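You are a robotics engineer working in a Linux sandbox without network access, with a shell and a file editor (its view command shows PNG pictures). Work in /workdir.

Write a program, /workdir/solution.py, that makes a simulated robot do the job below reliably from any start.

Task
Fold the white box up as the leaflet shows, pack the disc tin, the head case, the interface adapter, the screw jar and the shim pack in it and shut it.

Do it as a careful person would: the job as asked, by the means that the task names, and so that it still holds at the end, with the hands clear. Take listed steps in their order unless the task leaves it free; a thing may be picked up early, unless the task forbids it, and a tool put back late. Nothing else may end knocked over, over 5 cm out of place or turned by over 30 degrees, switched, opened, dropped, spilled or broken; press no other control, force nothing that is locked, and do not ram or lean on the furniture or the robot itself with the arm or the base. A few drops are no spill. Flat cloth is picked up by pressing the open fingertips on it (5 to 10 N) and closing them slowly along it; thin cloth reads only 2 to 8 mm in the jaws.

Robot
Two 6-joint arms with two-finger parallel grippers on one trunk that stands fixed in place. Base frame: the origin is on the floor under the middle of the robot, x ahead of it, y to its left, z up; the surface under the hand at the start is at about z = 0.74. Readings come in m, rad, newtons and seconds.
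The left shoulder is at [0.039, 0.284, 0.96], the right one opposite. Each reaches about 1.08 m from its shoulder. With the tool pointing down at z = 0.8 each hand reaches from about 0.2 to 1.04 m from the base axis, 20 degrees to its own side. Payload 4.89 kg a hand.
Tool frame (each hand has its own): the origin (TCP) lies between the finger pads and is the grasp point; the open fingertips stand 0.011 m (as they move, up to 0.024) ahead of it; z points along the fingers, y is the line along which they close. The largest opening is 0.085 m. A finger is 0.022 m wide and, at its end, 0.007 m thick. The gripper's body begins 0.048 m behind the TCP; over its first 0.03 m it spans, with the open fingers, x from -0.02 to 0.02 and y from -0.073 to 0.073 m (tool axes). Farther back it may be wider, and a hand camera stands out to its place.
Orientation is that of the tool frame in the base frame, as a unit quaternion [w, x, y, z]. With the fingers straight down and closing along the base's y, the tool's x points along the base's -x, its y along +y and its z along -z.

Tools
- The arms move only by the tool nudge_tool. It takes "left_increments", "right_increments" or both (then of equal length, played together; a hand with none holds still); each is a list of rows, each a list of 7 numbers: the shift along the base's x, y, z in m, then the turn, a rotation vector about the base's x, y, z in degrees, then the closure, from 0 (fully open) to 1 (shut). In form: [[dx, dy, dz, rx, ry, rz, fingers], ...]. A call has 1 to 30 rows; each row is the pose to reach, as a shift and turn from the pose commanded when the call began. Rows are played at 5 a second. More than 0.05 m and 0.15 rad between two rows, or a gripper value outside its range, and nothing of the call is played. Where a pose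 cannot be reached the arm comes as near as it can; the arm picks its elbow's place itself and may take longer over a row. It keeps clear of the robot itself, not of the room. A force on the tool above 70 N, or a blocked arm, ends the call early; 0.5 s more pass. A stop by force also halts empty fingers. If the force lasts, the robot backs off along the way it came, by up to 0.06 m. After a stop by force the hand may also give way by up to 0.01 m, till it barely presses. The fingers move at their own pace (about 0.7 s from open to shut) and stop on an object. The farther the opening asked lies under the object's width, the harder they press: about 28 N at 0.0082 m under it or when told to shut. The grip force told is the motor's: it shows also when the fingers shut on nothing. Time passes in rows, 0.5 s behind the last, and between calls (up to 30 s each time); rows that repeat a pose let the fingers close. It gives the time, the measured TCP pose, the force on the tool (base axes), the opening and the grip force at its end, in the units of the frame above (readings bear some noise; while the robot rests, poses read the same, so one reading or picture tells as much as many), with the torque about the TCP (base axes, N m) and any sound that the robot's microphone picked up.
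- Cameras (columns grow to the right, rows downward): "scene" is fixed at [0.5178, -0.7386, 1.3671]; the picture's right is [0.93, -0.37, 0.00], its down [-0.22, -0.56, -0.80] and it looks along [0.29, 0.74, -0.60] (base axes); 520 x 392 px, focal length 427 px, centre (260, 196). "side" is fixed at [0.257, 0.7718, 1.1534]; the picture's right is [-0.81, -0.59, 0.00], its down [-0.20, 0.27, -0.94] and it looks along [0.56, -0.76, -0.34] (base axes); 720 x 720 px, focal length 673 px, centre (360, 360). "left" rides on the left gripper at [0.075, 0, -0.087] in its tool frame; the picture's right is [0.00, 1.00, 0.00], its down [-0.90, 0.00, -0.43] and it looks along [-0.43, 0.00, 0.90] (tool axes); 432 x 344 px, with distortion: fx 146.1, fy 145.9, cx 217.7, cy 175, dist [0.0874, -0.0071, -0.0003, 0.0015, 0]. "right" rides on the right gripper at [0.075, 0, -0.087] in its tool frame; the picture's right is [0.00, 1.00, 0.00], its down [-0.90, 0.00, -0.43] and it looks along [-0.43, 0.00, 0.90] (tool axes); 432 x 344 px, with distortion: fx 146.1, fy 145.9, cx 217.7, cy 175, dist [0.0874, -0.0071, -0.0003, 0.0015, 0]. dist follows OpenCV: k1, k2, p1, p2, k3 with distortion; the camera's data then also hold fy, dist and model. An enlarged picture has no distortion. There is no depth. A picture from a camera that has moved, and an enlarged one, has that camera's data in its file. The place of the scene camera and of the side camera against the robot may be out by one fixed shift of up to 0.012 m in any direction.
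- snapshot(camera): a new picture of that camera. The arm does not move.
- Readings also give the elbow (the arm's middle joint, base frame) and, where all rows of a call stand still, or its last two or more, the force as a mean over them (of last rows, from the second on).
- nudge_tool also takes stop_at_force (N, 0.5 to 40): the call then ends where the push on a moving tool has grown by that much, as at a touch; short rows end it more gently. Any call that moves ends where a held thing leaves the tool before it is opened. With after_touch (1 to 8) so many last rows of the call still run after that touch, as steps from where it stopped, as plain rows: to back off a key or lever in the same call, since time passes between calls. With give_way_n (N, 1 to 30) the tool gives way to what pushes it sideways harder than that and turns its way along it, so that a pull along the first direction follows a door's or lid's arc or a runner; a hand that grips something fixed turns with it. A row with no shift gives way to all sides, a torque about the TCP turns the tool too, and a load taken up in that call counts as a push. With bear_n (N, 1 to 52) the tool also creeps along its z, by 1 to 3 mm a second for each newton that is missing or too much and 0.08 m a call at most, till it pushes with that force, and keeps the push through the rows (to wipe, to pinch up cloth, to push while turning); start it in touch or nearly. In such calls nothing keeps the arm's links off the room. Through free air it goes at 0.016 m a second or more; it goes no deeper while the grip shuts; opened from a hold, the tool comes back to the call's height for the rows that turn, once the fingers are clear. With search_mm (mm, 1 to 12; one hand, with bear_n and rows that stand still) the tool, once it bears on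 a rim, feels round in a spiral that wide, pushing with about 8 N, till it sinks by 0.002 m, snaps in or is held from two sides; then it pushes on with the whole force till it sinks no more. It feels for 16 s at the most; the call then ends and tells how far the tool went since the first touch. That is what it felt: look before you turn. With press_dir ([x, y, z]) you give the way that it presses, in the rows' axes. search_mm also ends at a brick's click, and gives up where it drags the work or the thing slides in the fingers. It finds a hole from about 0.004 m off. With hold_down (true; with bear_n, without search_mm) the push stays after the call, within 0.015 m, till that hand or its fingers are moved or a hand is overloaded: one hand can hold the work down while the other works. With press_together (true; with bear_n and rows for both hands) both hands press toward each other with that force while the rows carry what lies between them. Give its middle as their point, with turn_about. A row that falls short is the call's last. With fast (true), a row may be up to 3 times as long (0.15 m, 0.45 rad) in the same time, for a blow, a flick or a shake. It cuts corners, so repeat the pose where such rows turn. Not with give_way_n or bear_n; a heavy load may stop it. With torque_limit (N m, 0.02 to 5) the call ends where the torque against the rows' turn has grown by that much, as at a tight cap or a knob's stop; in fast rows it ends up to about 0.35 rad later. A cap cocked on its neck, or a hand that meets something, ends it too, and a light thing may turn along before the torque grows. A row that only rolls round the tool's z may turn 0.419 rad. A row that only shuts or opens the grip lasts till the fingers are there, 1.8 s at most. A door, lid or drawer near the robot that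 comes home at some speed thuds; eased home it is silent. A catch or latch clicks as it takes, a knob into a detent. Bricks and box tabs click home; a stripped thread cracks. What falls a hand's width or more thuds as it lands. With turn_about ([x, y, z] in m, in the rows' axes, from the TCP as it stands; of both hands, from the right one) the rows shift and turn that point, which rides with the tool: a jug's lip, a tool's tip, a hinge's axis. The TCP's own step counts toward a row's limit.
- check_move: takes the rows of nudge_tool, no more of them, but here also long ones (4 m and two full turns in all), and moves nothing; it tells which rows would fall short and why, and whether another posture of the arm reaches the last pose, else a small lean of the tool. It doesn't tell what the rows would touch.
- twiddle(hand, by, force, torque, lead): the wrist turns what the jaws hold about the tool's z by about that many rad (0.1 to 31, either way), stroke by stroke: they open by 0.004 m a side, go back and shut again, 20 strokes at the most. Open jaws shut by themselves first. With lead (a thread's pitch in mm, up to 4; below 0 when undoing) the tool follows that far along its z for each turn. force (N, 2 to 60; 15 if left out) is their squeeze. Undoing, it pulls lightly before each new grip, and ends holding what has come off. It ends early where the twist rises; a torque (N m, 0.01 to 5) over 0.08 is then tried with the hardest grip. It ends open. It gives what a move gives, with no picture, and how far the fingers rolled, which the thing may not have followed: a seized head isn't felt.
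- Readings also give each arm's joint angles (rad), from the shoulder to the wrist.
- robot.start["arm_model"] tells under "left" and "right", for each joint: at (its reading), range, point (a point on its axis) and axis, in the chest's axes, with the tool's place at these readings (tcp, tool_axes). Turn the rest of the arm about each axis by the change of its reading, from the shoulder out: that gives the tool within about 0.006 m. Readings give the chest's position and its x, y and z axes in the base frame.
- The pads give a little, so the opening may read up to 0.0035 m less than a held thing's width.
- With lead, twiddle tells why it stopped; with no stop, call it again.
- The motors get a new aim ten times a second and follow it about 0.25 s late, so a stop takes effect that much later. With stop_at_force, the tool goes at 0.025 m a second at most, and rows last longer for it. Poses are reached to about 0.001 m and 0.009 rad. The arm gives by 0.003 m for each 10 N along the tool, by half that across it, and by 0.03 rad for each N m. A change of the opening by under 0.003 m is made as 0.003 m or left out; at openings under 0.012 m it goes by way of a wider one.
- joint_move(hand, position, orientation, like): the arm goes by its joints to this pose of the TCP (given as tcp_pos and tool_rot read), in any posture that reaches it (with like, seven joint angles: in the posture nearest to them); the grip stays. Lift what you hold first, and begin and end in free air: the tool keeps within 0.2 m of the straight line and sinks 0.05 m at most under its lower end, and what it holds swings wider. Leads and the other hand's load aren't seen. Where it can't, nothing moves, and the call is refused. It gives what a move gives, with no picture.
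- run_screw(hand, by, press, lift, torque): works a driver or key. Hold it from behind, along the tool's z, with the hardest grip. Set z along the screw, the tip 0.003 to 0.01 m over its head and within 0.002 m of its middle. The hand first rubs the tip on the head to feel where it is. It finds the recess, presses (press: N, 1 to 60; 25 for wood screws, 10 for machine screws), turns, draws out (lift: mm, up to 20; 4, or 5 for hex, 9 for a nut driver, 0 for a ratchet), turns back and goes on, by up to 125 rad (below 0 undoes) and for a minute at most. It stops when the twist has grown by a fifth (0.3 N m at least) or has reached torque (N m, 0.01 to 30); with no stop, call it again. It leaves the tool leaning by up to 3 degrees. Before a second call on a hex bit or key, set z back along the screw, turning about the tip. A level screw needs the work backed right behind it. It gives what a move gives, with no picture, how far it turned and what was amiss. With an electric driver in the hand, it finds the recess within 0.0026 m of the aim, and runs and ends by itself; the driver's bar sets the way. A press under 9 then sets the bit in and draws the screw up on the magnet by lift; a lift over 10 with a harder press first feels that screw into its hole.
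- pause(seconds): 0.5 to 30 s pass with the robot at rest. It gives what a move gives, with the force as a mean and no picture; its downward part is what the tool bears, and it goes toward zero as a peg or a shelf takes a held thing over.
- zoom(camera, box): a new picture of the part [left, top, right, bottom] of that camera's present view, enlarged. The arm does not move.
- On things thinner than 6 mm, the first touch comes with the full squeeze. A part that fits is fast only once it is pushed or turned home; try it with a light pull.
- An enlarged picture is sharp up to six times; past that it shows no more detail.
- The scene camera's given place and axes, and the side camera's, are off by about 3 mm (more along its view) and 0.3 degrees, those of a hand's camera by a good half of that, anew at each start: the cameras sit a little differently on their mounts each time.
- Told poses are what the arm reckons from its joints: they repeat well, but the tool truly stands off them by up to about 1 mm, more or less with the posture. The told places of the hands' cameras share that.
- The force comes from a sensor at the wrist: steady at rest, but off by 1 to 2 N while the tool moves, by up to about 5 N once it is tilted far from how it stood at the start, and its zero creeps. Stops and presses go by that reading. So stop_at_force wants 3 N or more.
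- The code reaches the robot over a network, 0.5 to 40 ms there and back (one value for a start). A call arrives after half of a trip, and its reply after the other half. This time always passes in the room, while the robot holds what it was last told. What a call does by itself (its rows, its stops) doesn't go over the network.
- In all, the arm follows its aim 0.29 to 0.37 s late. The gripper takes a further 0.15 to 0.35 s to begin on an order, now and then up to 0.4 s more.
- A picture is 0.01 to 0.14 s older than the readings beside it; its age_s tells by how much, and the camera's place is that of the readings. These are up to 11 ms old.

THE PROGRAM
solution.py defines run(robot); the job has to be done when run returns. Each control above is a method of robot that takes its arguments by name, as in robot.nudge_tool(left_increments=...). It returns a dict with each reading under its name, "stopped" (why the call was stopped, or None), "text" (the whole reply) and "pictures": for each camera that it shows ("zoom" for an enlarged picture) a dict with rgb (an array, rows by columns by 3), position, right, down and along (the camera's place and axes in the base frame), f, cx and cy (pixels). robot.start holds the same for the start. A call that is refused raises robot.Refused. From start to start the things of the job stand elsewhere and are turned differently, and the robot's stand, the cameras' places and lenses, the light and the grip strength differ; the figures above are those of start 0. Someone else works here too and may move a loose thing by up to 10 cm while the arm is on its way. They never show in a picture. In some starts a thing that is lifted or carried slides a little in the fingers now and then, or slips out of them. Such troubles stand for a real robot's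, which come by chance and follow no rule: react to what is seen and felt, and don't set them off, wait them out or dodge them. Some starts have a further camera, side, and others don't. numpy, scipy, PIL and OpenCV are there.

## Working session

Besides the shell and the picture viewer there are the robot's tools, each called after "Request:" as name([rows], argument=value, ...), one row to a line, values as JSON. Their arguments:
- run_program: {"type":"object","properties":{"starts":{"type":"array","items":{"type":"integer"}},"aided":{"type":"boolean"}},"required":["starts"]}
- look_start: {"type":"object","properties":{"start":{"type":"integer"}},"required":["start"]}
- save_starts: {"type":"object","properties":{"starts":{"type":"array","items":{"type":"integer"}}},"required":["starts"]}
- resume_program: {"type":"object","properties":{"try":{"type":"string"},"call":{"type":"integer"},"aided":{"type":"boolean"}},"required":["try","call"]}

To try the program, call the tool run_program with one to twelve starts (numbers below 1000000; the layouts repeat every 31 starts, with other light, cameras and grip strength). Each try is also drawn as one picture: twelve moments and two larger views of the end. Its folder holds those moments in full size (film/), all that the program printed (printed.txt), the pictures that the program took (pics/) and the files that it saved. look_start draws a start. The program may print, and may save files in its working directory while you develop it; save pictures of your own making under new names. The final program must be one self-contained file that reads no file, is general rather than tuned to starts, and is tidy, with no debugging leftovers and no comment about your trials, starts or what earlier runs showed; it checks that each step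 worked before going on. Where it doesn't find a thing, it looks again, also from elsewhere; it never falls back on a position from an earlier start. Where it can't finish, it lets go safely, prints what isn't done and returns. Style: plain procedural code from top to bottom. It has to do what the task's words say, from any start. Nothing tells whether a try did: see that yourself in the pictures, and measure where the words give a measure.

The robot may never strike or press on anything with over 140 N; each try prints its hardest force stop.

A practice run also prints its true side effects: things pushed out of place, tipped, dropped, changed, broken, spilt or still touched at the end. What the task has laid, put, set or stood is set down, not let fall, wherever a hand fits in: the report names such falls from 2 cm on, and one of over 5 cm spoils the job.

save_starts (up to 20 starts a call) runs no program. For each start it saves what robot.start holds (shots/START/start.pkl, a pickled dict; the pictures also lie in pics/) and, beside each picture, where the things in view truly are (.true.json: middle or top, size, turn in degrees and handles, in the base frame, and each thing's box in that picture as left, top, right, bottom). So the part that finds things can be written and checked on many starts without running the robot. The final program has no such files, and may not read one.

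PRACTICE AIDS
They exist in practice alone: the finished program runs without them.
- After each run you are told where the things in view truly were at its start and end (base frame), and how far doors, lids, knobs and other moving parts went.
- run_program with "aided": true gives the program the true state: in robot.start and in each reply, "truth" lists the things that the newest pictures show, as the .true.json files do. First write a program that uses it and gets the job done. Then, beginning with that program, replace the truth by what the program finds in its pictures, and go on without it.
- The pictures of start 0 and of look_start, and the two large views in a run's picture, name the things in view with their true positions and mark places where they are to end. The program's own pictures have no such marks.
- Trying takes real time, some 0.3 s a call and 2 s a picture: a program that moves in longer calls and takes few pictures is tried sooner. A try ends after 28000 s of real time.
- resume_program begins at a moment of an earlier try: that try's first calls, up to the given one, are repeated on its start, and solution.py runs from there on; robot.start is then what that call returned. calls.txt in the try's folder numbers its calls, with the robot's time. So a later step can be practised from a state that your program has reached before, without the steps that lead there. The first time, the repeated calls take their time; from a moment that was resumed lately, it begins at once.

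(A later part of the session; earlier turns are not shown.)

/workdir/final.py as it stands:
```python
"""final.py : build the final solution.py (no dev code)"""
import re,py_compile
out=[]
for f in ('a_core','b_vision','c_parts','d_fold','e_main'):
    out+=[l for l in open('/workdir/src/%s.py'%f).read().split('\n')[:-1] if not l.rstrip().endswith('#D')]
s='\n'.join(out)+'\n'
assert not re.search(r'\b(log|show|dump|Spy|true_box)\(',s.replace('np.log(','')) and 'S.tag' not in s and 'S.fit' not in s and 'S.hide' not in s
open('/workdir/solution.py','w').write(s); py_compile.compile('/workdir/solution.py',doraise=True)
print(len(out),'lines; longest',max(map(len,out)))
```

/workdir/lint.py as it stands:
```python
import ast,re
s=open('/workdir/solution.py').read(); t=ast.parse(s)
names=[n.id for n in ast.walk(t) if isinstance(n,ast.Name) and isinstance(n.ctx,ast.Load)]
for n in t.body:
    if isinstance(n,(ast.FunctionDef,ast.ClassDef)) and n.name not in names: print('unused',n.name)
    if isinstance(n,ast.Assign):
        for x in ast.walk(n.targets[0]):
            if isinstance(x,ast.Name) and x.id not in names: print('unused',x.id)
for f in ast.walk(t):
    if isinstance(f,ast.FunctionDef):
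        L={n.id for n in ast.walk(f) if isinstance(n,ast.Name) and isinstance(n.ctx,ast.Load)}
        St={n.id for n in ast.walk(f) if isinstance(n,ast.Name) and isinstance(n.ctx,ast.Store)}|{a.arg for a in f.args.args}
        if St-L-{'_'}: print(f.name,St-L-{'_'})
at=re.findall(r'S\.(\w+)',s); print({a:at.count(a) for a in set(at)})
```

Request:
run_program(starts=[9326,9304,9307,9314,9318,9327], aided=true)

```text
start 9326: the program ran to its end; ended at 89 s after 75 calls; force stops 0; side effects: none; picture: runs/064_start9326/film.png
truly, at the start (base frame, m): white box middle [0.816, -0.19, 0.741], turned 25.0 degrees; disc tin middle [0.958, 0.242, 0.748], turned -180.0 degrees; white box inside top [0.816, -0.188, 0.743], turned 25.0 degrees; head case middle [0.734, 0.215, 0.749], turned -101.0 degrees; interface adapter middle [0.801, -0.464, 0.748], turned 138.0 degrees; screw jar middle [1.024, -0.166, 0.75], turned -92.0 degrees; shim pack middle [0.906, -0.434, 0.748], turned 12.0 degrees; white box lid flap middle [0.694, 0.07, 0.741], turned to 0.0 degrees (shut 90.0, open 0.0); white box lid middle [0.733, -0.012, 0.741], turned to -0.0 degrees (shut 90.0, open 0.0); white box right lid wing middle [0.822, 0.033, 0.741], turned to 0.0 degrees (shut 90.0, open 0.0); white box left front ear middle [0.76, -0.329, 0.741], turned to -0.0 degrees (shut 90.0, open 0.0); white box left side middle [0.716, -0.237, 0.741], turned to 0.0 degrees (shut 90.0, open 0.0); white box left lid wing middle [0.641, -0.052, 0.741], turned to 0.0 degrees (shut 90.0, open 0.0); white box left back ear middle [0.674, -0.146, 0.741], turned to 0.0 degrees (shut 90.0, open 0.0); white box front wall middle [0.859, -0.281, 0.741], turned to -0.0 degrees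 (shut 90.0, open 0.0); white box wall top middle [0.871, -0.306, 0.741], turned to -0.0 degrees (shut 90.0, open 0.0)
truly, at the end (base frame, m): white box middle [0.816, -0.19, 0.741], turned 25.0 degrees; disc tin middle [0.765, 0.388, 0.748], turned -169.0 degrees; white box inside top [0.816, -0.188, 0.743], turned 25.0 degrees; head case middle [0.734, 0.215, 0.749], turned -101.0 degrees; interface adapter middle [0.801, -0.464, 0.748], turned 138.0 degrees; screw jar middle [0.702, -0.392, 0.75], turned -103.0 degrees; shim pack middle [0.906, -0.434, 0.748], turned 12.0 degrees; white box left front ear middle [0.76, -0.329, 0.741], turned to -0.0 degrees (shut 90.0, open 0.0); white box left side middle [0.716, -0.237, 0.741], turned to 0.0 degrees (shut 90.0, open 0.0); white box left back ear middle [0.674, -0.146, 0.741], turned to 0.0 degrees (shut 90.0, open 0.0); white box front wall middle [0.859, -0.281, 0.741], turned to -0.0 degrees (shut 90.0, open 0.0); white box wall top middle [0.871, -0.306, 0.741], turned to -0.0 degrees (shut 90.0, open 0.0); white box inner wall middle [0.882, -0.33, 0.741], turned to 0.0 degrees (shut 90.0, open 0.0); white box lid flap middle [0.694, 0.07, 0.741], turned to 0.0 degrees (shut 90.0, open 0.0); white box left lid wing middle [0.641, -0.052, 0.741], turned to 0.0 degrees (shut 90.0, open 0.0)
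truly, parts that move: white box lid flap turns from 90 (shut) to 0 (open) degrees: 0 at the start, 0 to 0 on the way, 0 at the end; white box lid turns from 90 (shut) to 0 (open) degrees: -0 at the start, -0 to -0 on the way, -0 at the end; white box right lid wing turns from 90 (shut) to 0 (open) degrees: 0 at the start, 0 to 0 on the way, 0 at the end; white box left front ear turns from 90 (shut) to 0 (open) degrees: -0 at the start, -0 to -0 on the way, -0 at the end; white box left side turns from 90 (shut) to 0 (open) degrees: 0 at the start, 0 to 0 on the way, 0 at the end; white box left lid wing turns from 90 (shut) to 0 (open) degrees: 0 at the start, 0 to 0 on the way, 0 at the end; white box left back ear turns from 90 (shut) to 0 (open) degrees: 0 at the start, 0 to 0 on the way, 0 at the end; white box front wall turns from 90 (shut) to 0 (open) degrees: -0 at the start, -0 to -0 on the way, -0 at the end
Stopped: test over. Not done: fold the box, pack the disc tin, pack the head case, pack the interface adapter, pack the screw jar, pack the shim pack, shut the box.

start 9304: the program ran to its end; ended at 89 s after 75 calls; force stops 0; side effects: none; picture: runs/064_start9304/film.png
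truly, at the start (base frame, m): white box middle [0.804, 0.019, 0.741], turned 10.0 degrees; disc tin middle [0.755, 0.422, 0.748], turned 50.0 degrees; white box inside top [0.803, 0.021, 0.743], turned 10.0 degrees; head case middle [0.619, 0.041, 0.749], turned 84.0 degrees; interface adapter middle [1.079, -0.212, 0.748], turned 35.0 degrees; screw jar middle [0.626, -0.118, 0.75], turned -96.0 degrees; shim pack middle [0.697, -0.254, 0.748], turned -159.0 degrees; white box left lid wing middle [0.669, 0.197, 0.741], turned to 0.0 degrees (shut 90.0, open 0.0); white box lid flap middle [0.752, 0.302, 0.741], turned to 0.0 degrees (shut 90.0, open 0.0); white box left front ear middle [0.713, -0.101, 0.741], turned to -0.0 degrees (shut 90.0, open 0.0); white box lid middle [0.768, 0.213, 0.741], turned to 0.0 degrees (shut 90.0, open 0.0); white box left back ear middle [0.677, 0.098, 0.741], turned to 0.0 degrees (shut 90.0, open 0.0); white box inner wall middle [0.832, -0.133, 0.741], turned to 0.0 degrees (shut 90.0, open 0.0); white box wall top middle [0.827, -0.107, 0.741], turned to -0.0 degrees (shut 90.0, open 0.0); white box back wall middle [0.786, 0.119, 0.741], turned to -0.0 degrees (shut 90.0, open 0.0); white box front wall middle [0.822, -0.08, 0.741], turned to -0.0 degrees (shut 90.0, open 0.0)
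truly, at the end (base frame, m): white box middle [0.804, 0.019, 0.741], turned 10.0 degrees; disc tin middle [0.848, 0.395, 0.748], turned 50.0 degrees; white box inside top [0.803, 0.021, 0.743], turned 10.0 degrees; head case middle [0.619, 0.041, 0.749], turned 84.0 degrees; interface adapter middle [0.753, -0.339, 0.748], turned 1.0 degrees; screw jar middle [0.626, -0.118, 0.75], turned -96.0 degrees; shim pack middle [0.697, -0.254, 0.748], turned -159.0 degrees; white box lid flap middle [0.752, 0.302, 0.741], turned to 0.0 degrees (shut 90.0, open 0.0); white box left lid wing middle [0.669, 0.197, 0.741], turned to 0.0 degrees (shut 90.0, open 0.0); white box lid middle [0.768, 0.213, 0.741], turned to 0.0 degrees (shut 90.0, open 0.0); white box left back ear middle [0.677, 0.098, 0.741], turned to 0.0 degrees (shut 90.0, open 0.0); white box left front ear middle [0.713, -0.101, 0.741], turned to -0.0 degrees (shut 90.0, open 0.0); white box right lid wing middle [0.867, 0.234, 0.741], turned to 0.0 degrees (shut 90.0, open 0.0); white box back wall middle [0.786, 0.119, 0.741], turned to -0.0 degrees (shut 90.0, open 0.0)
truly, parts that move: white box left lid wing turns from 90 (shut) to 0 (open) degrees: 0 at the start, 0 to 0 on the way, 0 at the end; white box lid flap turns from 90 (shut) to 0 (open) degrees: 0 at the start, 0 to 0 on the way, 0 at the end; white box left front ear turns from 90 (shut) to 0 (open) degrees: -0 at the start, -0 to -0 on the way, -0 at the end; white box lid turns from 90 (shut) to 0 (open) degrees: 0 at the start, 0 to 0 on the way, 0 at the end; white box left back ear turns from 90 (shut) to 0 (open) degrees: 0 at the start, 0 to 0 on the way, 0 at the end; white box inner wall turns from 90 (shut) to 0 (open) degrees: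 0 at the start, 0 to 0 on the way, 0 at the end; white box wall top turns from 90 (shut) to 0 (open) degrees: -0 at the start, -0 to -0 on the way, -0 at the end; white box back wall turns from 90 (shut) to 0 (open) degrees: -0 at the start, -0 to -0 on the way, -0 at the end
Stopped: test over. Not done: fold the box, pack the disc tin, pack the head case, pack the interface adapter, pack the screw jar, pack the shim pack, shut the box.

start 9307: the program ran to its end; ended at 81 s after 74 calls; force stops 0; side effects: none; picture: runs/064_start9307/film.png
truly, at the start (base frame, m): white box middle [0.761, -0.034, 0.741], turned -18.0 degrees; disc tin middle [0.665, 0.295, 0.748], turned -49.0 degrees; white box inside top [0.761, -0.033, 0.743], turned -18.0 degrees; head case middle [0.779, 0.381, 0.749], turned -67.0 degrees; interface adapter middle [1.087, -0.282, 0.748], turned 140.0 degrees; screw jar middle [0.975, -0.293, 0.75], turned -61.0 degrees; shim pack middle [0.744, -0.317, 0.748], turned -111.0 degrees; white box inner wall middle [0.713, -0.182, 0.741], turned to 0.0 degrees (shut 90.0, open 0.0); white box left back ear middle [0.686, 0.095, 0.741], turned to 0.0 degrees (shut 90.0, open 0.0); white box left lid wing middle [0.726, 0.186, 0.741], turned to 0.0 degrees (shut 90.0, open 0.0); white box wall top middle [0.722, -0.156, 0.741], turned to -0.0 degrees (shut 90.0, open 0.0); white box left front ear middle [0.624, -0.098, 0.741], turned to -0.0 degrees (shut 90.0, open 0.0); white box front wall middle [0.73, -0.13, 0.741], turned to -0.0 degrees (shut 90.0, open 0.0); white box left side middle [0.655, 0.0, 0.741], turned to 0.0 degrees (shut 90.0, open 0.0); white box lid middle [0.821, 0.153, 0.741], turned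 to 0.0 degrees (shut 90.0, open 0.0); white box back wall middle [0.791, 0.062, 0.741], turned to -0.0 degrees (shut 90.0, open 0.0)
truly, at the end (base frame, m): white box middle [0.761, -0.034, 0.741], turned -18.0 degrees; disc tin middle [0.665, 0.295, 0.748], turned -49.0 degrees; white box inside top [0.761, -0.033, 0.743], turned -18.0 degrees; head case middle [0.779, 0.381, 0.749], turned -67.0 degrees; interface adapter middle [0.803, -0.387, 0.748], turned 102.0 degrees; screw jar middle [0.71, -0.405, 0.75], turned -69.0 degrees; shim pack middle [0.744, -0.317, 0.748], turned -111.0 degrees; white box inner wall middle [0.713, -0.182, 0.741], turned to 0.0 degrees (shut 90.0, open 0.0); white box left lid wing middle [0.726, 0.186, 0.741], turned to 0.0 degrees (shut 90.0, open 0.0); white box wall top middle [0.722, -0.156, 0.741], turned to -0.0 degrees (shut 90.0, open 0.0); white box left front ear middle [0.624, -0.098, 0.741], turned to -0.0 degrees (shut 90.0, open 0.0); white box front wall middle [0.73, -0.13, 0.741], turned to -0.0 degrees (shut 90.0, open 0.0); white box lid flap middle [0.848, 0.239, 0.741], turned to 0.0 degrees (shut 90.0, open 0.0); white box left back ear middle [0.686, 0.095, 0.741], turned to 0.0 degrees (shut 90.0, open 0.0); white box lid middle [0.821, 0.153, 0.741], turned to 0.0 degrees (shut 90.0, open 0.0); white box right front ear middle [0.835, -0.165, 0.741], turned to -0.0 degrees (shut 90.0, open 0.0)
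truly, parts that move: white box inner wall turns from 90 (shut) to 0 (open) degrees: 0 at the start, 0 to 0 on the way, 0 at the end; white box left back ear turns from 90 (shut) to 0 (open) degrees: 0 at the start, 0 to 0 on the way, 0 at the end; white box left lid wing turns from 90 (shut) to 0 (open) degrees: 0 at the start, 0 to 0 on the way, 0 at the end; white box wall top turns from 90 (shut) to 0 (open) degrees: -0 at the start, -0 to -0 on the way, -0 at the end; white box left front ear turns from 90 (shut) to 0 (open) degrees: -0 at the start, -0 to -0 on the way, -0 at the end; white box front wall turns from 90 (shut) to 0 (open) degrees: -0 at the start, -0 to -0 on the way, -0 at the end; white box left side turns from 90 (shut) to 0 (open) degrees: 0 at the start, 0 to 0 on the way, 0 at the end; white box lid turns from 90 (shut) to 0 (open) degrees: 0 at the start, 0 to 0 on the way, 0 at the end
Stopped: test over. Not done: fold the box, pack the disc tin, pack the head case, pack the interface adapter, pack the screw jar, pack the shim pack, shut the box.

start 9314: the program ran to its end; ended at 86 s after 75 calls; force stops 0; side effects: none; picture: runs/064_start9314/film.png
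truly, at the start (base frame, m): white box middle [0.809, -0.04, 0.741], turned 1.0 degrees; disc tin middle [0.789, 0.373, 0.748], turned -34.0 degrees; white box inside top [0.809, -0.038, 0.743], turned 1.0 degrees; head case middle [1.079, 0.225, 0.749], turned 159.0 degrees; interface adapter middle [0.678, -0.301, 0.748], turned 153.0 degrees; screw jar middle [0.636, -0.204, 0.75], turned 128.0 degrees; shim pack middle [0.629, -0.119, 0.748], turned 124.0 degrees; white box left front ear middle [0.701, -0.144, 0.741], turned to -0.0 degrees (shut 90.0, open 0.0); white box inner wall middle [0.812, -0.195, 0.741], turned to 0.0 degrees (shut 90.0, open 0.0); white box wall top middle [0.812, -0.168, 0.741], turned to -0.0 degrees (shut 90.0, open 0.0); white box front wall middle [0.811, -0.14, 0.741], turned to -0.0 degrees (shut 90.0, open 0.0); white box left side middle [0.698, -0.042, 0.741], turned to 0.0 degrees (shut 90.0, open 0.0); white box left lid wing middle [0.704, 0.157, 0.741], turned to 0.0 degrees (shut 90.0, open 0.0); white box left back ear middle [0.696, 0.058, 0.741], turned to 0.0 degrees (shut 90.0, open 0.0); white box right front ear middle [0.922, -0.14, 0.741], turned to -0.0 degrees (shut 90.0, open 0.0); white box lid middle [0.805, 0.157, 0.741], turned to 0.0 degrees (shut 90.0, open 0.0)
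truly, at the end (base frame, m): white box middle [0.809, -0.04, 0.741], turned 1.0 degrees; disc tin middle [0.882, 0.351, 0.748], turned -30.0 degrees; white box inside top [0.809, -0.038, 0.743], turned 1.0 degrees; head case middle [0.695, 0.392, 0.749], turned -180.0 degrees; interface adapter middle [0.678, -0.301, 0.748], turned 153.0 degrees; screw jar middle [0.636, -0.204, 0.75], turned 128.0 degrees; shim pack middle [0.629, -0.119, 0.748], turned 124.0 degrees; white box left lid wing middle [0.704, 0.157, 0.741], turned to 0.0 degrees (shut 90.0, open 0.0); white box lid flap middle [0.802, 0.248, 0.741], turned to 0.0 degrees (shut 90.0, open 0.0); white box left front ear middle [0.701, -0.144, 0.741], turned to -0.0 degrees (shut 90.0, open 0.0); white box inner wall middle [0.812, -0.195, 0.741], turned to 0.0 degrees (shut 90.0, open 0.0); white box wall top middle [0.812, -0.168, 0.741], turned to -0.0 degrees (shut 90.0, open 0.0); white box lid middle [0.805, 0.157, 0.741], turned to 0.0 degrees (shut 90.0, open 0.0); white box front wall middle [0.811, -0.14, 0.741], turned to -0.0 degrees (shut 90.0, open 0.0); white box left back ear middle [0.696, 0.058, 0.741], turned to 0.0 degrees (shut 90.0, open 0.0)
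truly, parts that move: white box left front ear turns from 90 (shut) to 0 (open) degrees: -0 at the start, -0 to -0 on the way, -0 at the end; white box inner wall turns from 90 (shut) to 0 (open) degrees: 0 at the start, 0 to 0 on the way, 0 at the end; white box wall top turns from 90 (shut) to 0 (open) degrees: -0 at the start, -0 to -0 on the way, -0 at the end; white box front wall turns from 90 (shut) to 0 (open) degrees: -0 at the start, -0 to -0 on the way, -0 at the end; white box left side turns from 90 (shut) to 0 (open) degrees: 0 at the start, 0 to 0 on the way, 0 at the end; white box left lid wing turns from 90 (shut) to 0 (open) degrees: 0 at the start, 0 to 0 on the way, 0 at the end; white box left back ear turns from 90 (shut) to 0 (open) degrees: 0 at the start, 0 to 0 on the way, 0 at the end; white box right front ear turns from 90 (shut) to 0 (open) degrees: -0 at the start, -0 to -0 on the way, -0 at the end
Stopped: test over. Not done: fold the box, pack the disc tin, pack the head case, pack the interface adapter, pack the screw jar, pack the shim pack, shut the box.

start 9318: the program ran to its end; ended at 84 s after 74 calls; force stops 0; side effects: none; picture: runs/064_start9318/film.png
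truly, at the start (base frame, m): white box middle [0.752, -0.113, 0.741], turned -9.0 degrees; disc tin middle [0.692, 0.337, 0.748], turned 54.0 degrees; white box inside top [0.752, -0.111, 0.743], turned -9.0 degrees; head case middle [0.629, 0.065, 0.749], turned 32.0 degrees; interface adapter middle [0.934, -0.258, 0.748], turned 69.0 degrees; screw jar middle [0.703, -0.369, 0.75], turned 75.0 degrees; shim pack middle [1.062, -0.312, 0.748], turned 128.0 degrees; white box left lid wing middle [0.684, 0.1, 0.741], turned to 0.0 degrees (shut 90.0, open 0.0); white box left back ear middle [0.658, 0.003, 0.741], turned to 0.0 degrees (shut 90.0, open 0.0); white box lid middle [0.782, 0.081, 0.741], turned to 0.0 degrees (shut 90.0, open 0.0); white box lid flap middle [0.796, 0.171, 0.741], turned to 0.0 degrees (shut 90.0, open 0.0); white box left side middle [0.643, -0.096, 0.741], turned to 0.0 degrees (shut 90.0, open 0.0); white box back wall middle [0.768, -0.013, 0.741], turned to -0.0 degrees (shut 90.0, open 0.0); white box inner wall middle [0.728, -0.266, 0.741], turned to 0.0 degrees (shut 90.0, open 0.0); white box wall top middle [0.732, -0.239, 0.741], turned to -0.0 degrees (shut 90.0, open 0.0); white box left front ear middle [0.627, -0.197, 0.741], turned to -0.0 degrees (shut 90.0, open 0.0)
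truly, at the end (base frame, m): white box middle [0.752, -0.113, 0.741], turned -9.0 degrees; disc tin middle [0.692, 0.337, 0.748], turned 54.0 degrees; white box inside top [0.752, -0.111, 0.743], turned -9.0 degrees; head case middle [0.629, 0.065, 0.749], turned 32.0 degrees; interface adapter middle [0.747, -0.457, 0.748], turned 0.0 degrees; screw jar middle [0.703, -0.369, 0.75], turned 75.0 degrees; shim pack middle [0.796, -0.38, 0.748], turned 90.0 degrees; white box left front ear middle [0.627, -0.197, 0.741], turned to -0.0 degrees (shut 90.0, open 0.0); white box inner wall middle [0.728, -0.266, 0.741], turned to 0.0 degrees (shut 90.0, open 0.0); white box wall top middle [0.732, -0.239, 0.741], turned to -0.0 degrees (shut 90.0, open 0.0); white box front wall middle [0.737, -0.212, 0.741], turned to -0.0 degrees (shut 90.0, open 0.0); white box left side middle [0.643, -0.096, 0.741], turned to 0.0 degrees (shut 90.0, open 0.0); white box left lid wing middle [0.684, 0.1, 0.741], turned to 0.0 degrees (shut 90.0, open 0.0); white box lid flap middle [0.796, 0.171, 0.741], turned to 0.0 degrees (shut 90.0, open 0.0); white box right front ear middle [0.846, -0.231, 0.741], turned to -0.0 degrees (shut 90.0, open 0.0)
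truly, parts that move: white box left lid wing turns from 90 (shut) to 0 (open) degrees: 0 at the start, 0 to 0 on the way, 0 at the end; white box left back ear turns from 90 (shut) to 0 (open) degrees: 0 at the start, 0 to 0 on the way, 0 at the end; white box lid turns from 90 (shut) to 0 (open) degrees: 0 at the start, 0 to 0 on the way, 0 at the end; white box lid flap turns from 90 (shut) to 0 (open) degrees: 0 at the start, 0 to 0 on the way, 0 at the end; white box left side turns from 90 (shut) to 0 (open) degrees: 0 at the start, 0 to 0 on the way, 0 at the end; white box back wall turns from 90 (shut) to 0 (open) degrees: -0 at the start, -0 to -0 on the way, -0 at the end; white box inner wall turns from 90 (shut) to 0 (open) degrees: 0 at the start, 0 to 0 on the way, 0 at the end; white box wall top turns from 90 (shut) to 0 (open) degrees: -0 at the start, -0 to -0 on the way, -0 at the end
Stopped: test over. Not done: fold the box, pack the disc tin, pack the head case, pack the interface adapter, pack the screw jar, pack the shim pack, shut the box.

start 9327: the program ran to its end; ended at 92 s after 93 calls; force stops 0; side effects: none; picture: runs/064_start9327/film.png
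truly, at the start (base frame, m): white box middle [0.727, 0.172, 0.741], turned -152.0 degrees; disc tin middle [0.85, 0.417, 0.748], turned 40.0 degrees; white box inside top [0.727, 0.171, 0.743], turned -152.0 degrees; head case middle [1.059, 0.333, 0.749], turned 168.0 degrees; interface adapter middle [0.734, -0.263, 0.748], turned 131.0 degrees; screw jar middle [0.651, -0.06, 0.75], turned -19.0 degrees; shim pack middle [0.65, -0.185, 0.748], turned -69.0 degrees; white box inner wall middle [0.655, 0.31, 0.741], turned to 0.0 degrees (shut 90.0, open 0.0); white box right lid wing middle [0.73, -0.051, 0.741], turned to 0.0 degrees (shut 90.0, open 0.0); white box wall top middle [0.667, 0.286, 0.741], turned to -0.0 degrees (shut 90.0, open 0.0); white box right front ear middle [0.581, 0.212, 0.741], turned to -0.0 degrees (shut 90.0, open 0.0); white box front wall middle [0.68, 0.262, 0.741], turned to -0.0 degrees (shut 90.0, open 0.0); white box right back ear middle [0.675, 0.032, 0.741], turned to 0.0 degrees (shut 90.0, open 0.0); white box left front ear middle [0.777, 0.314, 0.741], turned to -0.0 degrees (shut 90.0, open 0.0); white box right side middle [0.628, 0.121, 0.741], turned to 0.0 degrees (shut 90.0, open 0.0); white box lid flap middle [0.86, -0.082, 0.741], turned to 0.0 degrees (shut 90.0, open 0.0)
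truly, at the end (base frame, m): white box middle [0.727, 0.172, 0.741], turned -152.0 degrees; disc tin middle [0.866, 0.323, 0.748], turned 40.0 degrees; white box inside top [0.727, 0.171, 0.743], turned -152.0 degrees; head case middle [0.756, 0.408, 0.749], turned 180.0 degrees; interface adapter middle [0.734, -0.263, 0.748], turned 131.0 degrees; screw jar middle [0.651, -0.06, 0.75], turned -19.0 degrees; shim pack middle [0.65, -0.185, 0.748], turned -69.0 degrees; white box inner wall middle [0.655, 0.31, 0.741], turned to 0.0 degrees (shut 90.0, open 0.0); white box wall top middle [0.667, 0.286, 0.741], turned to -0.0 degrees (shut 90.0, open 0.0); white box front wall middle [0.68, 0.262, 0.741], turned to -0.0 degrees (shut 90.0, open 0.0); white box right front ear middle [0.581, 0.212, 0.741], turned to -0.0 degrees (shut 90.0, open 0.0); white box left front ear middle [0.777, 0.314, 0.741], turned to -0.0 degrees (shut 90.0, open 0.0); white box right side middle [0.628, 0.121, 0.741], turned to 0.0 degrees (shut 90.0, open 0.0); white box left side middle [0.825, 0.224, 0.741], turned to 0.0 degrees (shut 90.0, open 0.0)
truly, parts that move: white box inner wall turns from 90 (shut) to 0 (open) degrees: 0 at the start, 0 to 0 on the way, 0 at the end; white box right lid wing turns from 90 (shut) to 0 (open) degrees: 0 at the start, 0 to 0 on the way, 0 at the end; white box wall top turns from 90 (shut) to 0 (open) degrees: -0 at the start, -0 to -0 on the way, -0 at the end; white box right front ear turns from 90 (shut) to 0 (open) degrees: -0 at the start, -0 to -0 on the way, -0 at the end; white box front wall turns from 90 (shut) to 0 (open) degrees: -0 at the start, -0 to -0 on the way, -0 at the end; white box right back ear turns from 90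 (shut) to 0 (open) degrees: 0 at the start, 0 to 0 on the way, 0 at the end; white box left front ear turns from 90 (shut) to 0 (open) degrees: -0 at the start, -0 to -0 on the way, -0 at the end; white box right side turns from 90 (shut) to 0 (open) degrees: 0 at the start, 0 to 0 on the way, 0 at the end
Stopped: test over. Not done: fold the box, pack the disc tin, pack the head case, pack the interface adapter, pack the screw jar, pack the shim pack, shut the box.
```

```bash
cd /workdir && for d in runs/064_*; do echo $d; grep -E "down|#|FAILED" $d/log.txt | cut -c1-150; done
```

```text
runs/064_start9304
   down disc tin 0 [756.2 422.    0. ] (53, 53, 17) [0.755, 0.422, 0.748] 50.0
   down head case 0 [620.1  40.6  84. ] (48, 36, 18) [0.619, 0.041, 0.749] 84.0
   down interface adapter 34 [1080.3 -213.1   35.5] (46, 32, 16) [1.079, -0.212, 0.748] 35.0
   down screw jar 0 [ 627.5 -117.6  180. ] (32, 32, 21) [0.626, -0.118, 0.75] -96.0
   down shim pack 0 [ 699.3 -253.8   20.6] (42, 24, 16) [0.697, -0.254, 0.748] -159.0
   down interface adapter 34 [1080.  -213.2   35.5] (46, 32, 16) [1.079, -0.212, 0.748] 35.0
   down disc tin 0 [756.1 422.    0. ] (53, 53, 17) [0.755, 0.422, 0.748] 50.0
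  # 72 ["stopped in row 6 (left hand): the force on the tool changed by as much as was asked; the commanded pose now lies on the row's line, as far al
FAILED test over
runs/064_start9307
   down disc tin 0 [665.6 294.7   0. ] (53, 53, 17) [0.665, 0.295, 0.748] -49.0
   down head case 0 [779.  381.2 112.6] (48, 36, 18) [0.779, 0.381, 0.749] -67.0
   down interface adapter 34 [1091.1 -283.4  140.2] (46, 32, 16) [1.087, -0.282, 0.748] 140.0
   down screw jar 20 [ 975.5 -293.2   90. ] (32, 32, 21) [0.975, -0.293, 0.75] -61.0
   down shim pack 0 [ 744.4 -317.5   69.1] (42, 24, 16) [0.744, -0.317, 0.748] -111.0
   down interface adapter 34 [1090.9 -283.9  139.9] (46, 32, 16) [1.087, -0.282, 0.748] 140.0
  # 55 ["stopped in row 6 (right hand): the force on the tool changed by as much as was asked; the commanded pose now lies on the row's line, as far a
   down screw jar 20 [ 975.6 -292.9   45. ] (32, 32, 21) [0.975, -0.293, 0.75] -61.0
  # 71 ["stopped in row 6 (right hand): the force on the tool changed by as much as was asked; the commanded pose now lies on the row's line, as far a
FAILED test over
runs/064_start9314
   down disc tin 0 [789.  374.1   0. ] (53, 53, 17) [0.789, 0.373, 0.748] -34.0
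   down head case 32 [1079.2  225.2  158.2] (48, 36, 18) [1.079, 0.225, 0.749] 159.0
   down interface adapter 0 [ 678.7 -300.4  152.4] (46, 32, 16) [0.678, -0.301, 0.748] 153.0
   down screw jar 0 [ 633.7 -202.4   90. ] (32, 32, 21) [0.636, -0.204, 0.75] 128.0
   down shim pack 0 [ 627.8 -117.2  123.7] (42, 24, 16) [0.629, -0.119, 0.748] 124.0
   down head case 34 [1079.4  225.7  159. ] (48, 36, 18) [1.079, 0.225, 0.749] 159.0
  # 56 ["stopped in row 6 (left hand): the force on the tool changed by as much as was asked; the commanded pose now lies on the row's line, as far al
   down disc tin 0 [789.2 374.    0. ] (53, 53, 17) [0.789, 0.373, 0.748] -34.0
  # 72 ["stopped in row 6 (left hand): the force on the tool changed by as much as was asked; the commanded pose now lies on the row's line, as far al
FAILED test over
runs/064_start9318
   down disc tin 0 [690.  336.6   0. ] (53, 53, 17) [0.692, 0.337, 0.748] 54.0
   down head case 0 [627.2  64.4  32. ] (48, 36, 18) [0.629, 0.065, 0.749] 32.0
   down interface adapter 14 [ 932.4 -259.9   69. ] (46, 32, 16) [0.934, -0.258, 0.748] 69.0
   down screw jar 0 [ 702.4 -369.8   90. ] (32, 32, 21) [0.703, -0.369, 0.75] 75.0
   down shim pack 28 [1061.4 -311.8  127.3] (42, 24, 16) [1.062, -0.312, 0.748] 128.0
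   down shim pack 28 [1061.6 -311.7  127.6] (42, 24, 16) [1.062, -0.312, 0.748] 128.0
  # 55 ["stopped in row 6 (right hand): the force on the tool changed by as much as was asked; the commanded pose now lies on the row's line, as far a
   down interface adapter 14 [ 932.4 -259.8   69. ] (46, 32, 16) [0.934, -0.258, 0.748] 69.0
  # 71 ["stopped in row 6 (right hand): the force on the tool changed by as much as was asked; the commanded pose now lies on the row's line, as far a
FAILED test over
runs/064_start9326
   down disc tin 18 [958.1 241.9   0. ] (53, 53, 17) [0.958, 0.242, 0.748] -180.0
   down head case 0 [735.6 214.6  79.4] (48, 36, 18) [0.734, 0.215, 0.749] -101.0
   down interface adapter 0 [ 804.1 -466.2  138. ] (46, 32, 16) [0.801, -0.464, 0.748] 138.0
   down screw jar 28 [1025.1 -166.5   90. ] (32, 32, 21) [1.024, -0.166, 0.75] -92.0
   down shim pack 10 [ 908.  -435.3   11.9] (42, 24, 16) [0.906, -0.434, 0.748] 12.0
   down screw jar 28 [1025.3 -166.5   90. ] (32, 32, 21) [1.024, -0.166, 0.75] -92.0
  # 55 ["stopped in row 6 (right hand): the force on the tool changed by as much as was asked; the commanded pose now lies on the row's line, as far a
   down disc tin 18 [958.1 242.    0. ] (53, 53, 17) [0.958, 0.242, 0.748] -180.0
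  # 72 ["stopped in row 6 (left hand): the force on the tool changed by as much as was asked; the commanded pose now lies on the row's line, as far al
FAILED test over
runs/064_start9327
   down disc tin 4 [ 849.  -415.6    0. ] (53, 53, 17) [0.85, 0.417, 0.748] 40.0
   down head case 28 [1058.1 -331.5   11.9] (48, 36, 18) [1.059, 0.333, 0.749] 168.0
   down interface adapter 0 [732.9 266.6  48.4] (46, 32, 16) [0.734, -0.263, 0.748] 131.0
   down screw jar 0 [648.6  62.5 180. ] (32, 32, 21) [0.651, -0.06, 0.75] -19.0
   down shim pack 0 [647.2 187.2  69. ] (42, 24, 16) [0.65, -0.185, 0.748] -69.0
   down head case 28 [1058.1 -331.7   11.3] (48, 36, 18) [1.059, 0.333, 0.749] 168.0
  # 74 ["stopped in row 6 (left hand): the force on the tool changed by as much as was asked; the commanded pose now lies on the row's line, as far al
   down disc tin 4 [ 849.  -415.4    0. ] (53, 53, 17) [0.85, 0.417, 0.748] 40.0
  # 90 ["stopped in row 6 (left hand): the force on the tool changed by as much as was asked; the commanded pose now lies on the row's line, as far al
FAILED test over
```

```bash
cd /workdir && python3 final.py && python3 lint.py; diff solution.py solution_063.py; python3 -m py_compile solution.py && echo ok; rm -rf src_065; cp -r src src_065; cp solution.py solution_065.py
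```

```text
1584 lines; longest 120
unused run
{'mount': 7, 'reply': 9, 'width': 5, 'bench_colour': 4, 'origin': 8, 'from_work': 3, 'edge': 8, 'from_leaflet': 2, 'axes': 14, 'bench': 5, 'mirror': 13, 'parts': 23, 'clicks': 6, 'folded': 5, 'robot': 6, 'box': 17}
785,789c785,786
<     for tilt in range(0, 41, 2):
<         R = turn(Y, -tilt) @ DOWN
<         p = np.array([x, y, 0]) - R @ (LENS + [0, 0, 320])
<         if joints(hand, p, R)[1] < 0.95:
<             break
---
>     p = np.array([x, y, 320]) - DOWN @ LENS
>     shift = next((shift for shift in range(0, 400, 10) if joints(hand, p - shift * X, DOWN)[1] < 0.95), 400)
791,803c788,789
<     play({hand: flight(hand, p, R, OPEN)})
<     where = find_on_bench(thing, look(hand, [np.array([x, y, 10])], 100))
<     if where is not None:
<         S.parts[thing.name] = where
<     return where is not None
< 
< 
< def find_again(thing):
<     """Find a part that is no longer where it was seen, or that may have fallen over."""
<     if S.parts[thing.name] is None or not look_down_on(thing):
<         require(search_part(thing), f'the {thing.name} was not found')
<         if thing.dropped:
<             look_down_on(thing)
---
>     play({hand: flight(hand, p - shift * X, DOWN, OPEN)})
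>     return note_parts(look(hand, [np.array([x, y, 10])], 100), [thing])
820,821c806,809
<         if thing.dropped or S.parts[thing.name] is None:
<             find_again(thing)
---
>         if S.parts[thing.name] is None and not search_part(thing):
>             raise Failed(f'the {thing.name} was not found')
>         if thing.dropped and not look_down_on(thing):
>             continue
ok
```

Request:
run_program(starts=[9326,10859,10861,10863,10866,10870,10873,10876,10880,10850,10852,10854])

```text
start 9326: the program ran to its end; ended at 839 s after 507 calls; force stops 0; side effects: none; picture: runs/065_start9326/film.png
truly, at the start (base frame, m): white box middle [0.816, -0.19, 0.741], turned 25.0 degrees; disc tin middle [0.958, 0.242, 0.748], turned -180.0 degrees; white box inside top [0.816, -0.188, 0.743], turned 25.0 degrees; head case middle [0.734, 0.215, 0.749], turned -101.0 degrees; interface adapter middle [0.801, -0.464, 0.748], turned 138.0 degrees; screw jar middle [1.024, -0.166, 0.75], turned -92.0 degrees; shim pack middle [0.906, -0.434, 0.748], turned 12.0 degrees; white box lid flap middle [0.694, 0.07, 0.741], turned to 0.0 degrees (shut 90.0, open 0.0); white box lid middle [0.733, -0.012, 0.741], turned to -0.0 degrees (shut 90.0, open 0.0); white box right lid wing middle [0.822, 0.033, 0.741], turned to 0.0 degrees (shut 90.0, open 0.0); white box left front ear middle [0.76, -0.329, 0.741], turned to -0.0 degrees (shut 90.0, open 0.0); white box left side middle [0.716, -0.237, 0.741], turned to 0.0 degrees (shut 90.0, open 0.0); white box left lid wing middle [0.641, -0.052, 0.741], turned to 0.0 degrees (shut 90.0, open 0.0); white box left back ear middle [0.674, -0.146, 0.741], turned to 0.0 degrees (shut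 90.0, open 0.0); white box front wall middle [0.859, -0.281, 0.741], turned to -0.0 degrees (shut 90.0, open 0.0); white box wall top middle [0.871, -0.306, 0.741], turned to -0.0 degrees (shut 90.0, open 0.0)
truly, at the end (base frame, m): white box middle [0.753, -0.009, 0.741], turned -1.0 degrees; disc tin middle [0.717, -0.032, 0.751], turned -79.0 degrees; white box inside top [0.753, -0.007, 0.743], turned -1.0 degrees; head case middle [0.791, -0.042, 0.752], turned -2.0 degrees; interface adapter middle [0.801, 0.013, 0.751], turned -91.0 degrees; screw jar middle [0.706, 0.019, 0.753], turned -18.0 degrees; shim pack middle [0.754, 0.016, 0.751], turned 90.0 degrees; white box left front ear middle [0.695, -0.081, 0.766], turned to 89.6 degrees (shut 90.0, open 0.0); white box wall top middle [0.752, -0.082, 0.79], turned to 88.2 degrees (shut 90.0, open 0.0); white box left back ear middle [0.694, 0.063, 0.765], turned to 95.8 degrees (shut 90.0, open 0.0); white box front wall middle [0.752, -0.086, 0.766], turned to 89.4 degrees (shut 90.0, open 0.0); white box inner wall middle [0.752, -0.078, 0.766], turned to 91.0 degrees (shut 90.0, open 0.0); white box lid flap middle [0.752, -0.072, 0.763], turned to 96.7 degrees (shut 90.0, open 0.0)
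truly, parts that move: white box lid flap turns from 90 (shut) to 0 (open) degrees: 0 at the start, -0.1 to 163.4 on the way, 96.7 at the end; white box lid turns from 90 (shut) to 0 (open) degrees: -0 at the start, -1.4 to 92.1 on the way, 92.1 at the end; white box right lid wing turns from 90 (shut) to 0 (open) degrees: 0 at the start, -1.3 to 93.1 on the way, 87.8 at the end; white box left front ear turns from 90 (shut) to 0 (open) degrees: -0 at the start, -4.7 to 148.4 on the way, 89.6 at the end; white box left side turns from 90 (shut) to 0 (open) degrees: 0 at the start, -0.1 to 136.8 on the way, 90 at the end; white box left lid wing turns from 90 (shut) to 0 (open) degrees: 0 at the start, -7.2 to 94.2 on the way, 87.8 at the end; white box left back ear turns from 90 (shut) to 0 (open) degrees: 0 at the start, -4.7 to 164.3 on the way, 95.8 at the end; white box front wall turns from 90 (shut) to 0 (open) degrees: -0 at the start, -0 to 89.9 on the way, 89.4 at the end

start 10859: the program ran to its end; ended at 767 s after 459 calls; force stops 0; side effects: none; picture: runs/065_start10859/film.png
truly, at the start (base frame, m): white box middle [0.828, -0.143, 0.741], turned 21.0 degrees; disc tin middle [0.738, 0.206, 0.748], turned -88.0 degrees; white box inside top [0.828, -0.141, 0.743], turned 21.0 degrees; head case middle [1.009, 0.105, 0.749], turned 102.0 degrees; interface adapter middle [0.754, -0.36, 0.748], turned 81.0 degrees; screw jar middle [0.748, -0.448, 0.75], turned -124.0 degrees; shim pack middle [0.647, -0.387, 0.748], turned -179.0 degrees; white box left lid wing middle [0.662, 0.006, 0.741], turned to 0.0 degrees (shut 90.0, open 0.0); white box lid flap middle [0.724, 0.125, 0.741], turned to 0.0 degrees (shut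 90.0, open 0.0); white box left front ear middle [0.763, -0.278, 0.741], turned to -0.0 degrees (shut 90.0, open 0.0); white box left side middle [0.725, -0.183, 0.741], turned to 0.0 degrees (shut 90.0, open 0.0); white box lid middle [0.757, 0.04, 0.741], turned to 0.0 degrees (shut 90.0, open 0.0); white box left back ear middle [0.689, -0.09, 0.741], turned to 0.0 degrees (shut 90.0, open 0.0); white box back wall middle [0.792, -0.049, 0.741], turned to -0.0 degrees (shut 90.0, open 0.0); white box right lid wing middle [0.849, 0.079, 0.741], turned to 0.0 degrees (shut 90.0, open 0.0); white box front wall middle [0.865, -0.237, 0.741], turned to -0.0 degrees (shut 90.0, open 0.0)
truly, at the end (base frame, m): white box middle [0.702, -0.003, 0.741], turned 1.0 degrees; disc tin middle [0.67, -0.026, 0.751], turned 22.0 degrees; white box inside top [0.702, -0.001, 0.743], turned 1.0 degrees; head case middle [0.741, -0.033, 0.752], turned -180.0 degrees; interface adapter middle [0.751, 0.026, 0.751], turned 91.0 degrees; screw jar middle [0.657, 0.023, 0.753], turned -31.0 degrees; shim pack middle [0.703, 0.022, 0.751], turned -89.0 degrees; white box left front ear middle [0.646, -0.077, 0.766], turned to 89.6 degrees (shut 90.0, open 0.0); white box wall top middle [0.703, -0.076, 0.79], turned to 90.1 degrees (shut 90.0, open 0.0); white box left back ear middle [0.641, 0.066, 0.765], turned to 96.7 degrees (shut 90.0, open 0.0); white box front wall middle [0.703, -0.08, 0.766], turned to 89.4 degrees (shut 90.0, open 0.0); white box back wall middle [0.701, 0.074, 0.766], turned to 90.7 degrees (shut 90.0, open 0.0); white box inner wall middle [0.703, -0.072, 0.766], turned to 89.0 degrees (shut 90.0, open 0.0); white box lid flap middle [0.703, -0.067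, 0.766], turned to 96.7 degrees (shut 90.0, open 0.0); white box right front ear middle [0.761, -0.075, 0.766], turned to 89.6 degrees (shut 90.0, open 0.0)
truly, parts that move: white box left lid wing turns from 90 (shut) to 0 (open) degrees: 0 at the start, -7.1 to 95.7 on the way, 87.8 at the end; white box lid flap turns from 90 (shut) to 0 (open) degrees: 0 at the start, -0.1 to 163.5 on the way, 96.7 at the end; white box left front ear turns from 90 (shut) to 0 (open) degrees: -0 at the start, -4.2 to 147.8 on the way, 89.6 at the end; white box left side turns from 90 (shut) to 0 (open) degrees: 0 at the start, 0 to 136.5 on the way, 89.9 at the end; white box lid turns from 90 (shut) to 0 (open) degrees: 0 at the start, -1.4 to 91.1 on the way, 91.1 at the end; white box left back ear turns from 90 (shut) to 0 (open) degrees: 0 at the start, -4.2 to 165.4 on the way, 96.7 at the end; white box back wall turns from 90 (shut) to 0 (open) degrees: -0 at the start, -1.1 to 90.7 on the way, 90.7 at the end; white box right lid wing turns from 90 (shut) to 0 (open) degrees: 0 at the start, -1.3 to 92.2 on the way, 87.7 at the end

start 10861: the program ran to its end; ended at 760 s after 441 calls; force stops 0; side effects: none; picture: runs/065_start10861/film.png
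truly, at the start (base frame, m): white box middle [0.815, -0.089, 0.741], turned 33.0 degrees; disc tin middle [0.828, 0.233, 0.748], turned -26.0 degrees; white box inside top [0.815, -0.088, 0.743], turned 33.0 degrees; head case middle [0.946, 0.068, 0.749], turned -62.0 degrees; interface adapter middle [0.715, -0.453, 0.748], turned 18.0 degrees; screw jar middle [0.659, -0.293, 0.75], turned 123.0 degrees; shim pack middle [0.87, -0.423, 0.748], turned -16.0 degrees; white box lid flap middle [0.66, 0.152, 0.741], turned to 0.0 degrees (shut 90.0, open 0.0); white box left lid wing middle [0.623, 0.024, 0.741], turned to 0.0 degrees (shut 90.0, open 0.0); white box lid middle [0.709, 0.076, 0.741], turned to 0.0 degrees (shut 90.0, open 0.0); white box left back ear middle [0.668, -0.065, 0.741], turned to 0.0 degrees (shut 90.0, open 0.0); white box right lid wing middle [0.792, 0.133, 0.741], turned to 0.0 degrees (shut 90.0, open 0.0); white box back wall middle [0.761, -0.004, 0.741], turned to -0.0 degrees (shut 90.0, open 0.0); white box left front ear middle [0.778, -0.235, 0.741], turned to -0.0 degrees (shut 90.0, open 0.0); white box left side middle [0.722, -0.149, 0.741], turned to 0.0 degrees (shut 90.0, open 0.0); white box right back ear middle [0.854, 0.055, 0.741], turned to 0.0 degrees (shut 90.0, open 0.0)
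truly, at the end (base frame, m): white box middle [0.7, -0.005, 0.741], turned 0.0 degrees; disc tin middle [0.666, -0.029, 0.751], turned 79.0 degrees; white box inside top [0.7, -0.004, 0.743], turned 0.0 degrees; head case middle [0.739, -0.039, 0.752], turned -1.0 degrees; interface adapter middle [0.75, 0.021, 0.751], turned 90.0 degrees; screw jar middle [0.654, 0.021, 0.753], turned -158.0 degrees; shim pack middle [0.701, 0.019, 0.751], turned 90.0 degrees; white box left front ear middle [0.642, -0.078, 0.765], turned to 89.6 degrees (shut 90.0, open 0.0); white box wall top middle [0.699, -0.079, 0.79], turned to 90.3 degrees (shut 90.0, open 0.0); white box left back ear middle [0.64, 0.065, 0.765], turned to 97.7 degrees (shut 90.0, open 0.0); white box front wall middle [0.699, -0.082, 0.766], turned to 89.4 degrees (shut 90.0, open 0.0); white box inner wall middle [0.699, -0.075, 0.766], turned to 88.8 degrees (shut 90.0, open 0.0); white box back wall middle [0.7, 0.071, 0.766], turned to 90.7 degrees (shut 90.0, open 0.0); white box lid flap middle [0.699, -0.069, 0.764], turned to 97.3 degrees (shut 90.0, open 0.0); white box right front ear middle [0.757, -0.079, 0.766], turned to 89.6 degrees (shut 90.0, open 0.0)
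truly, parts that move: white box lid flap turns from 90 (shut) to 0 (open) degrees: 0 at the start, -0.1 to 164.4 on the way, 97.3 at the end; white box left lid wing turns from 90 (shut) to 0 (open) degrees: 0 at the start, -7.4 to 94.6 on the way, 87.8 at the end; white box lid turns from 90 (shut) to 0 (open) degrees: 0 at the start, -1.4 to 91.9 on the way, 91.9 at the end; white box left back ear turns from 90 (shut) to 0 (open) degrees: 0 at the start, -4.6 to 166.1 on the way, 97.7 at the end; white box right lid wing turns from 90 (shut) to 0 (open) degrees: 0 at the start, -1.3 to 91 on the way, 87.8 at the end; white box back wall turns from 90 (shut) to 0 (open) degrees: -0 at the start, -0.8 to 90.7 on the way, 90.7 at the end; white box left front ear turns from 90 (shut) to 0 (open) degrees: -0 at the start, -4.6 to 147 on the way, 89.6 at the end; white box left side turns from 90 (shut) to 0 (open) degrees: 0 at the start, 0 to 136.7 on the way, 90.3 at the end

start 10863: the program ran to its end; ended at 759 s after 448 calls; force stops 0; side effects: none; picture: runs/065_start10863/film.png
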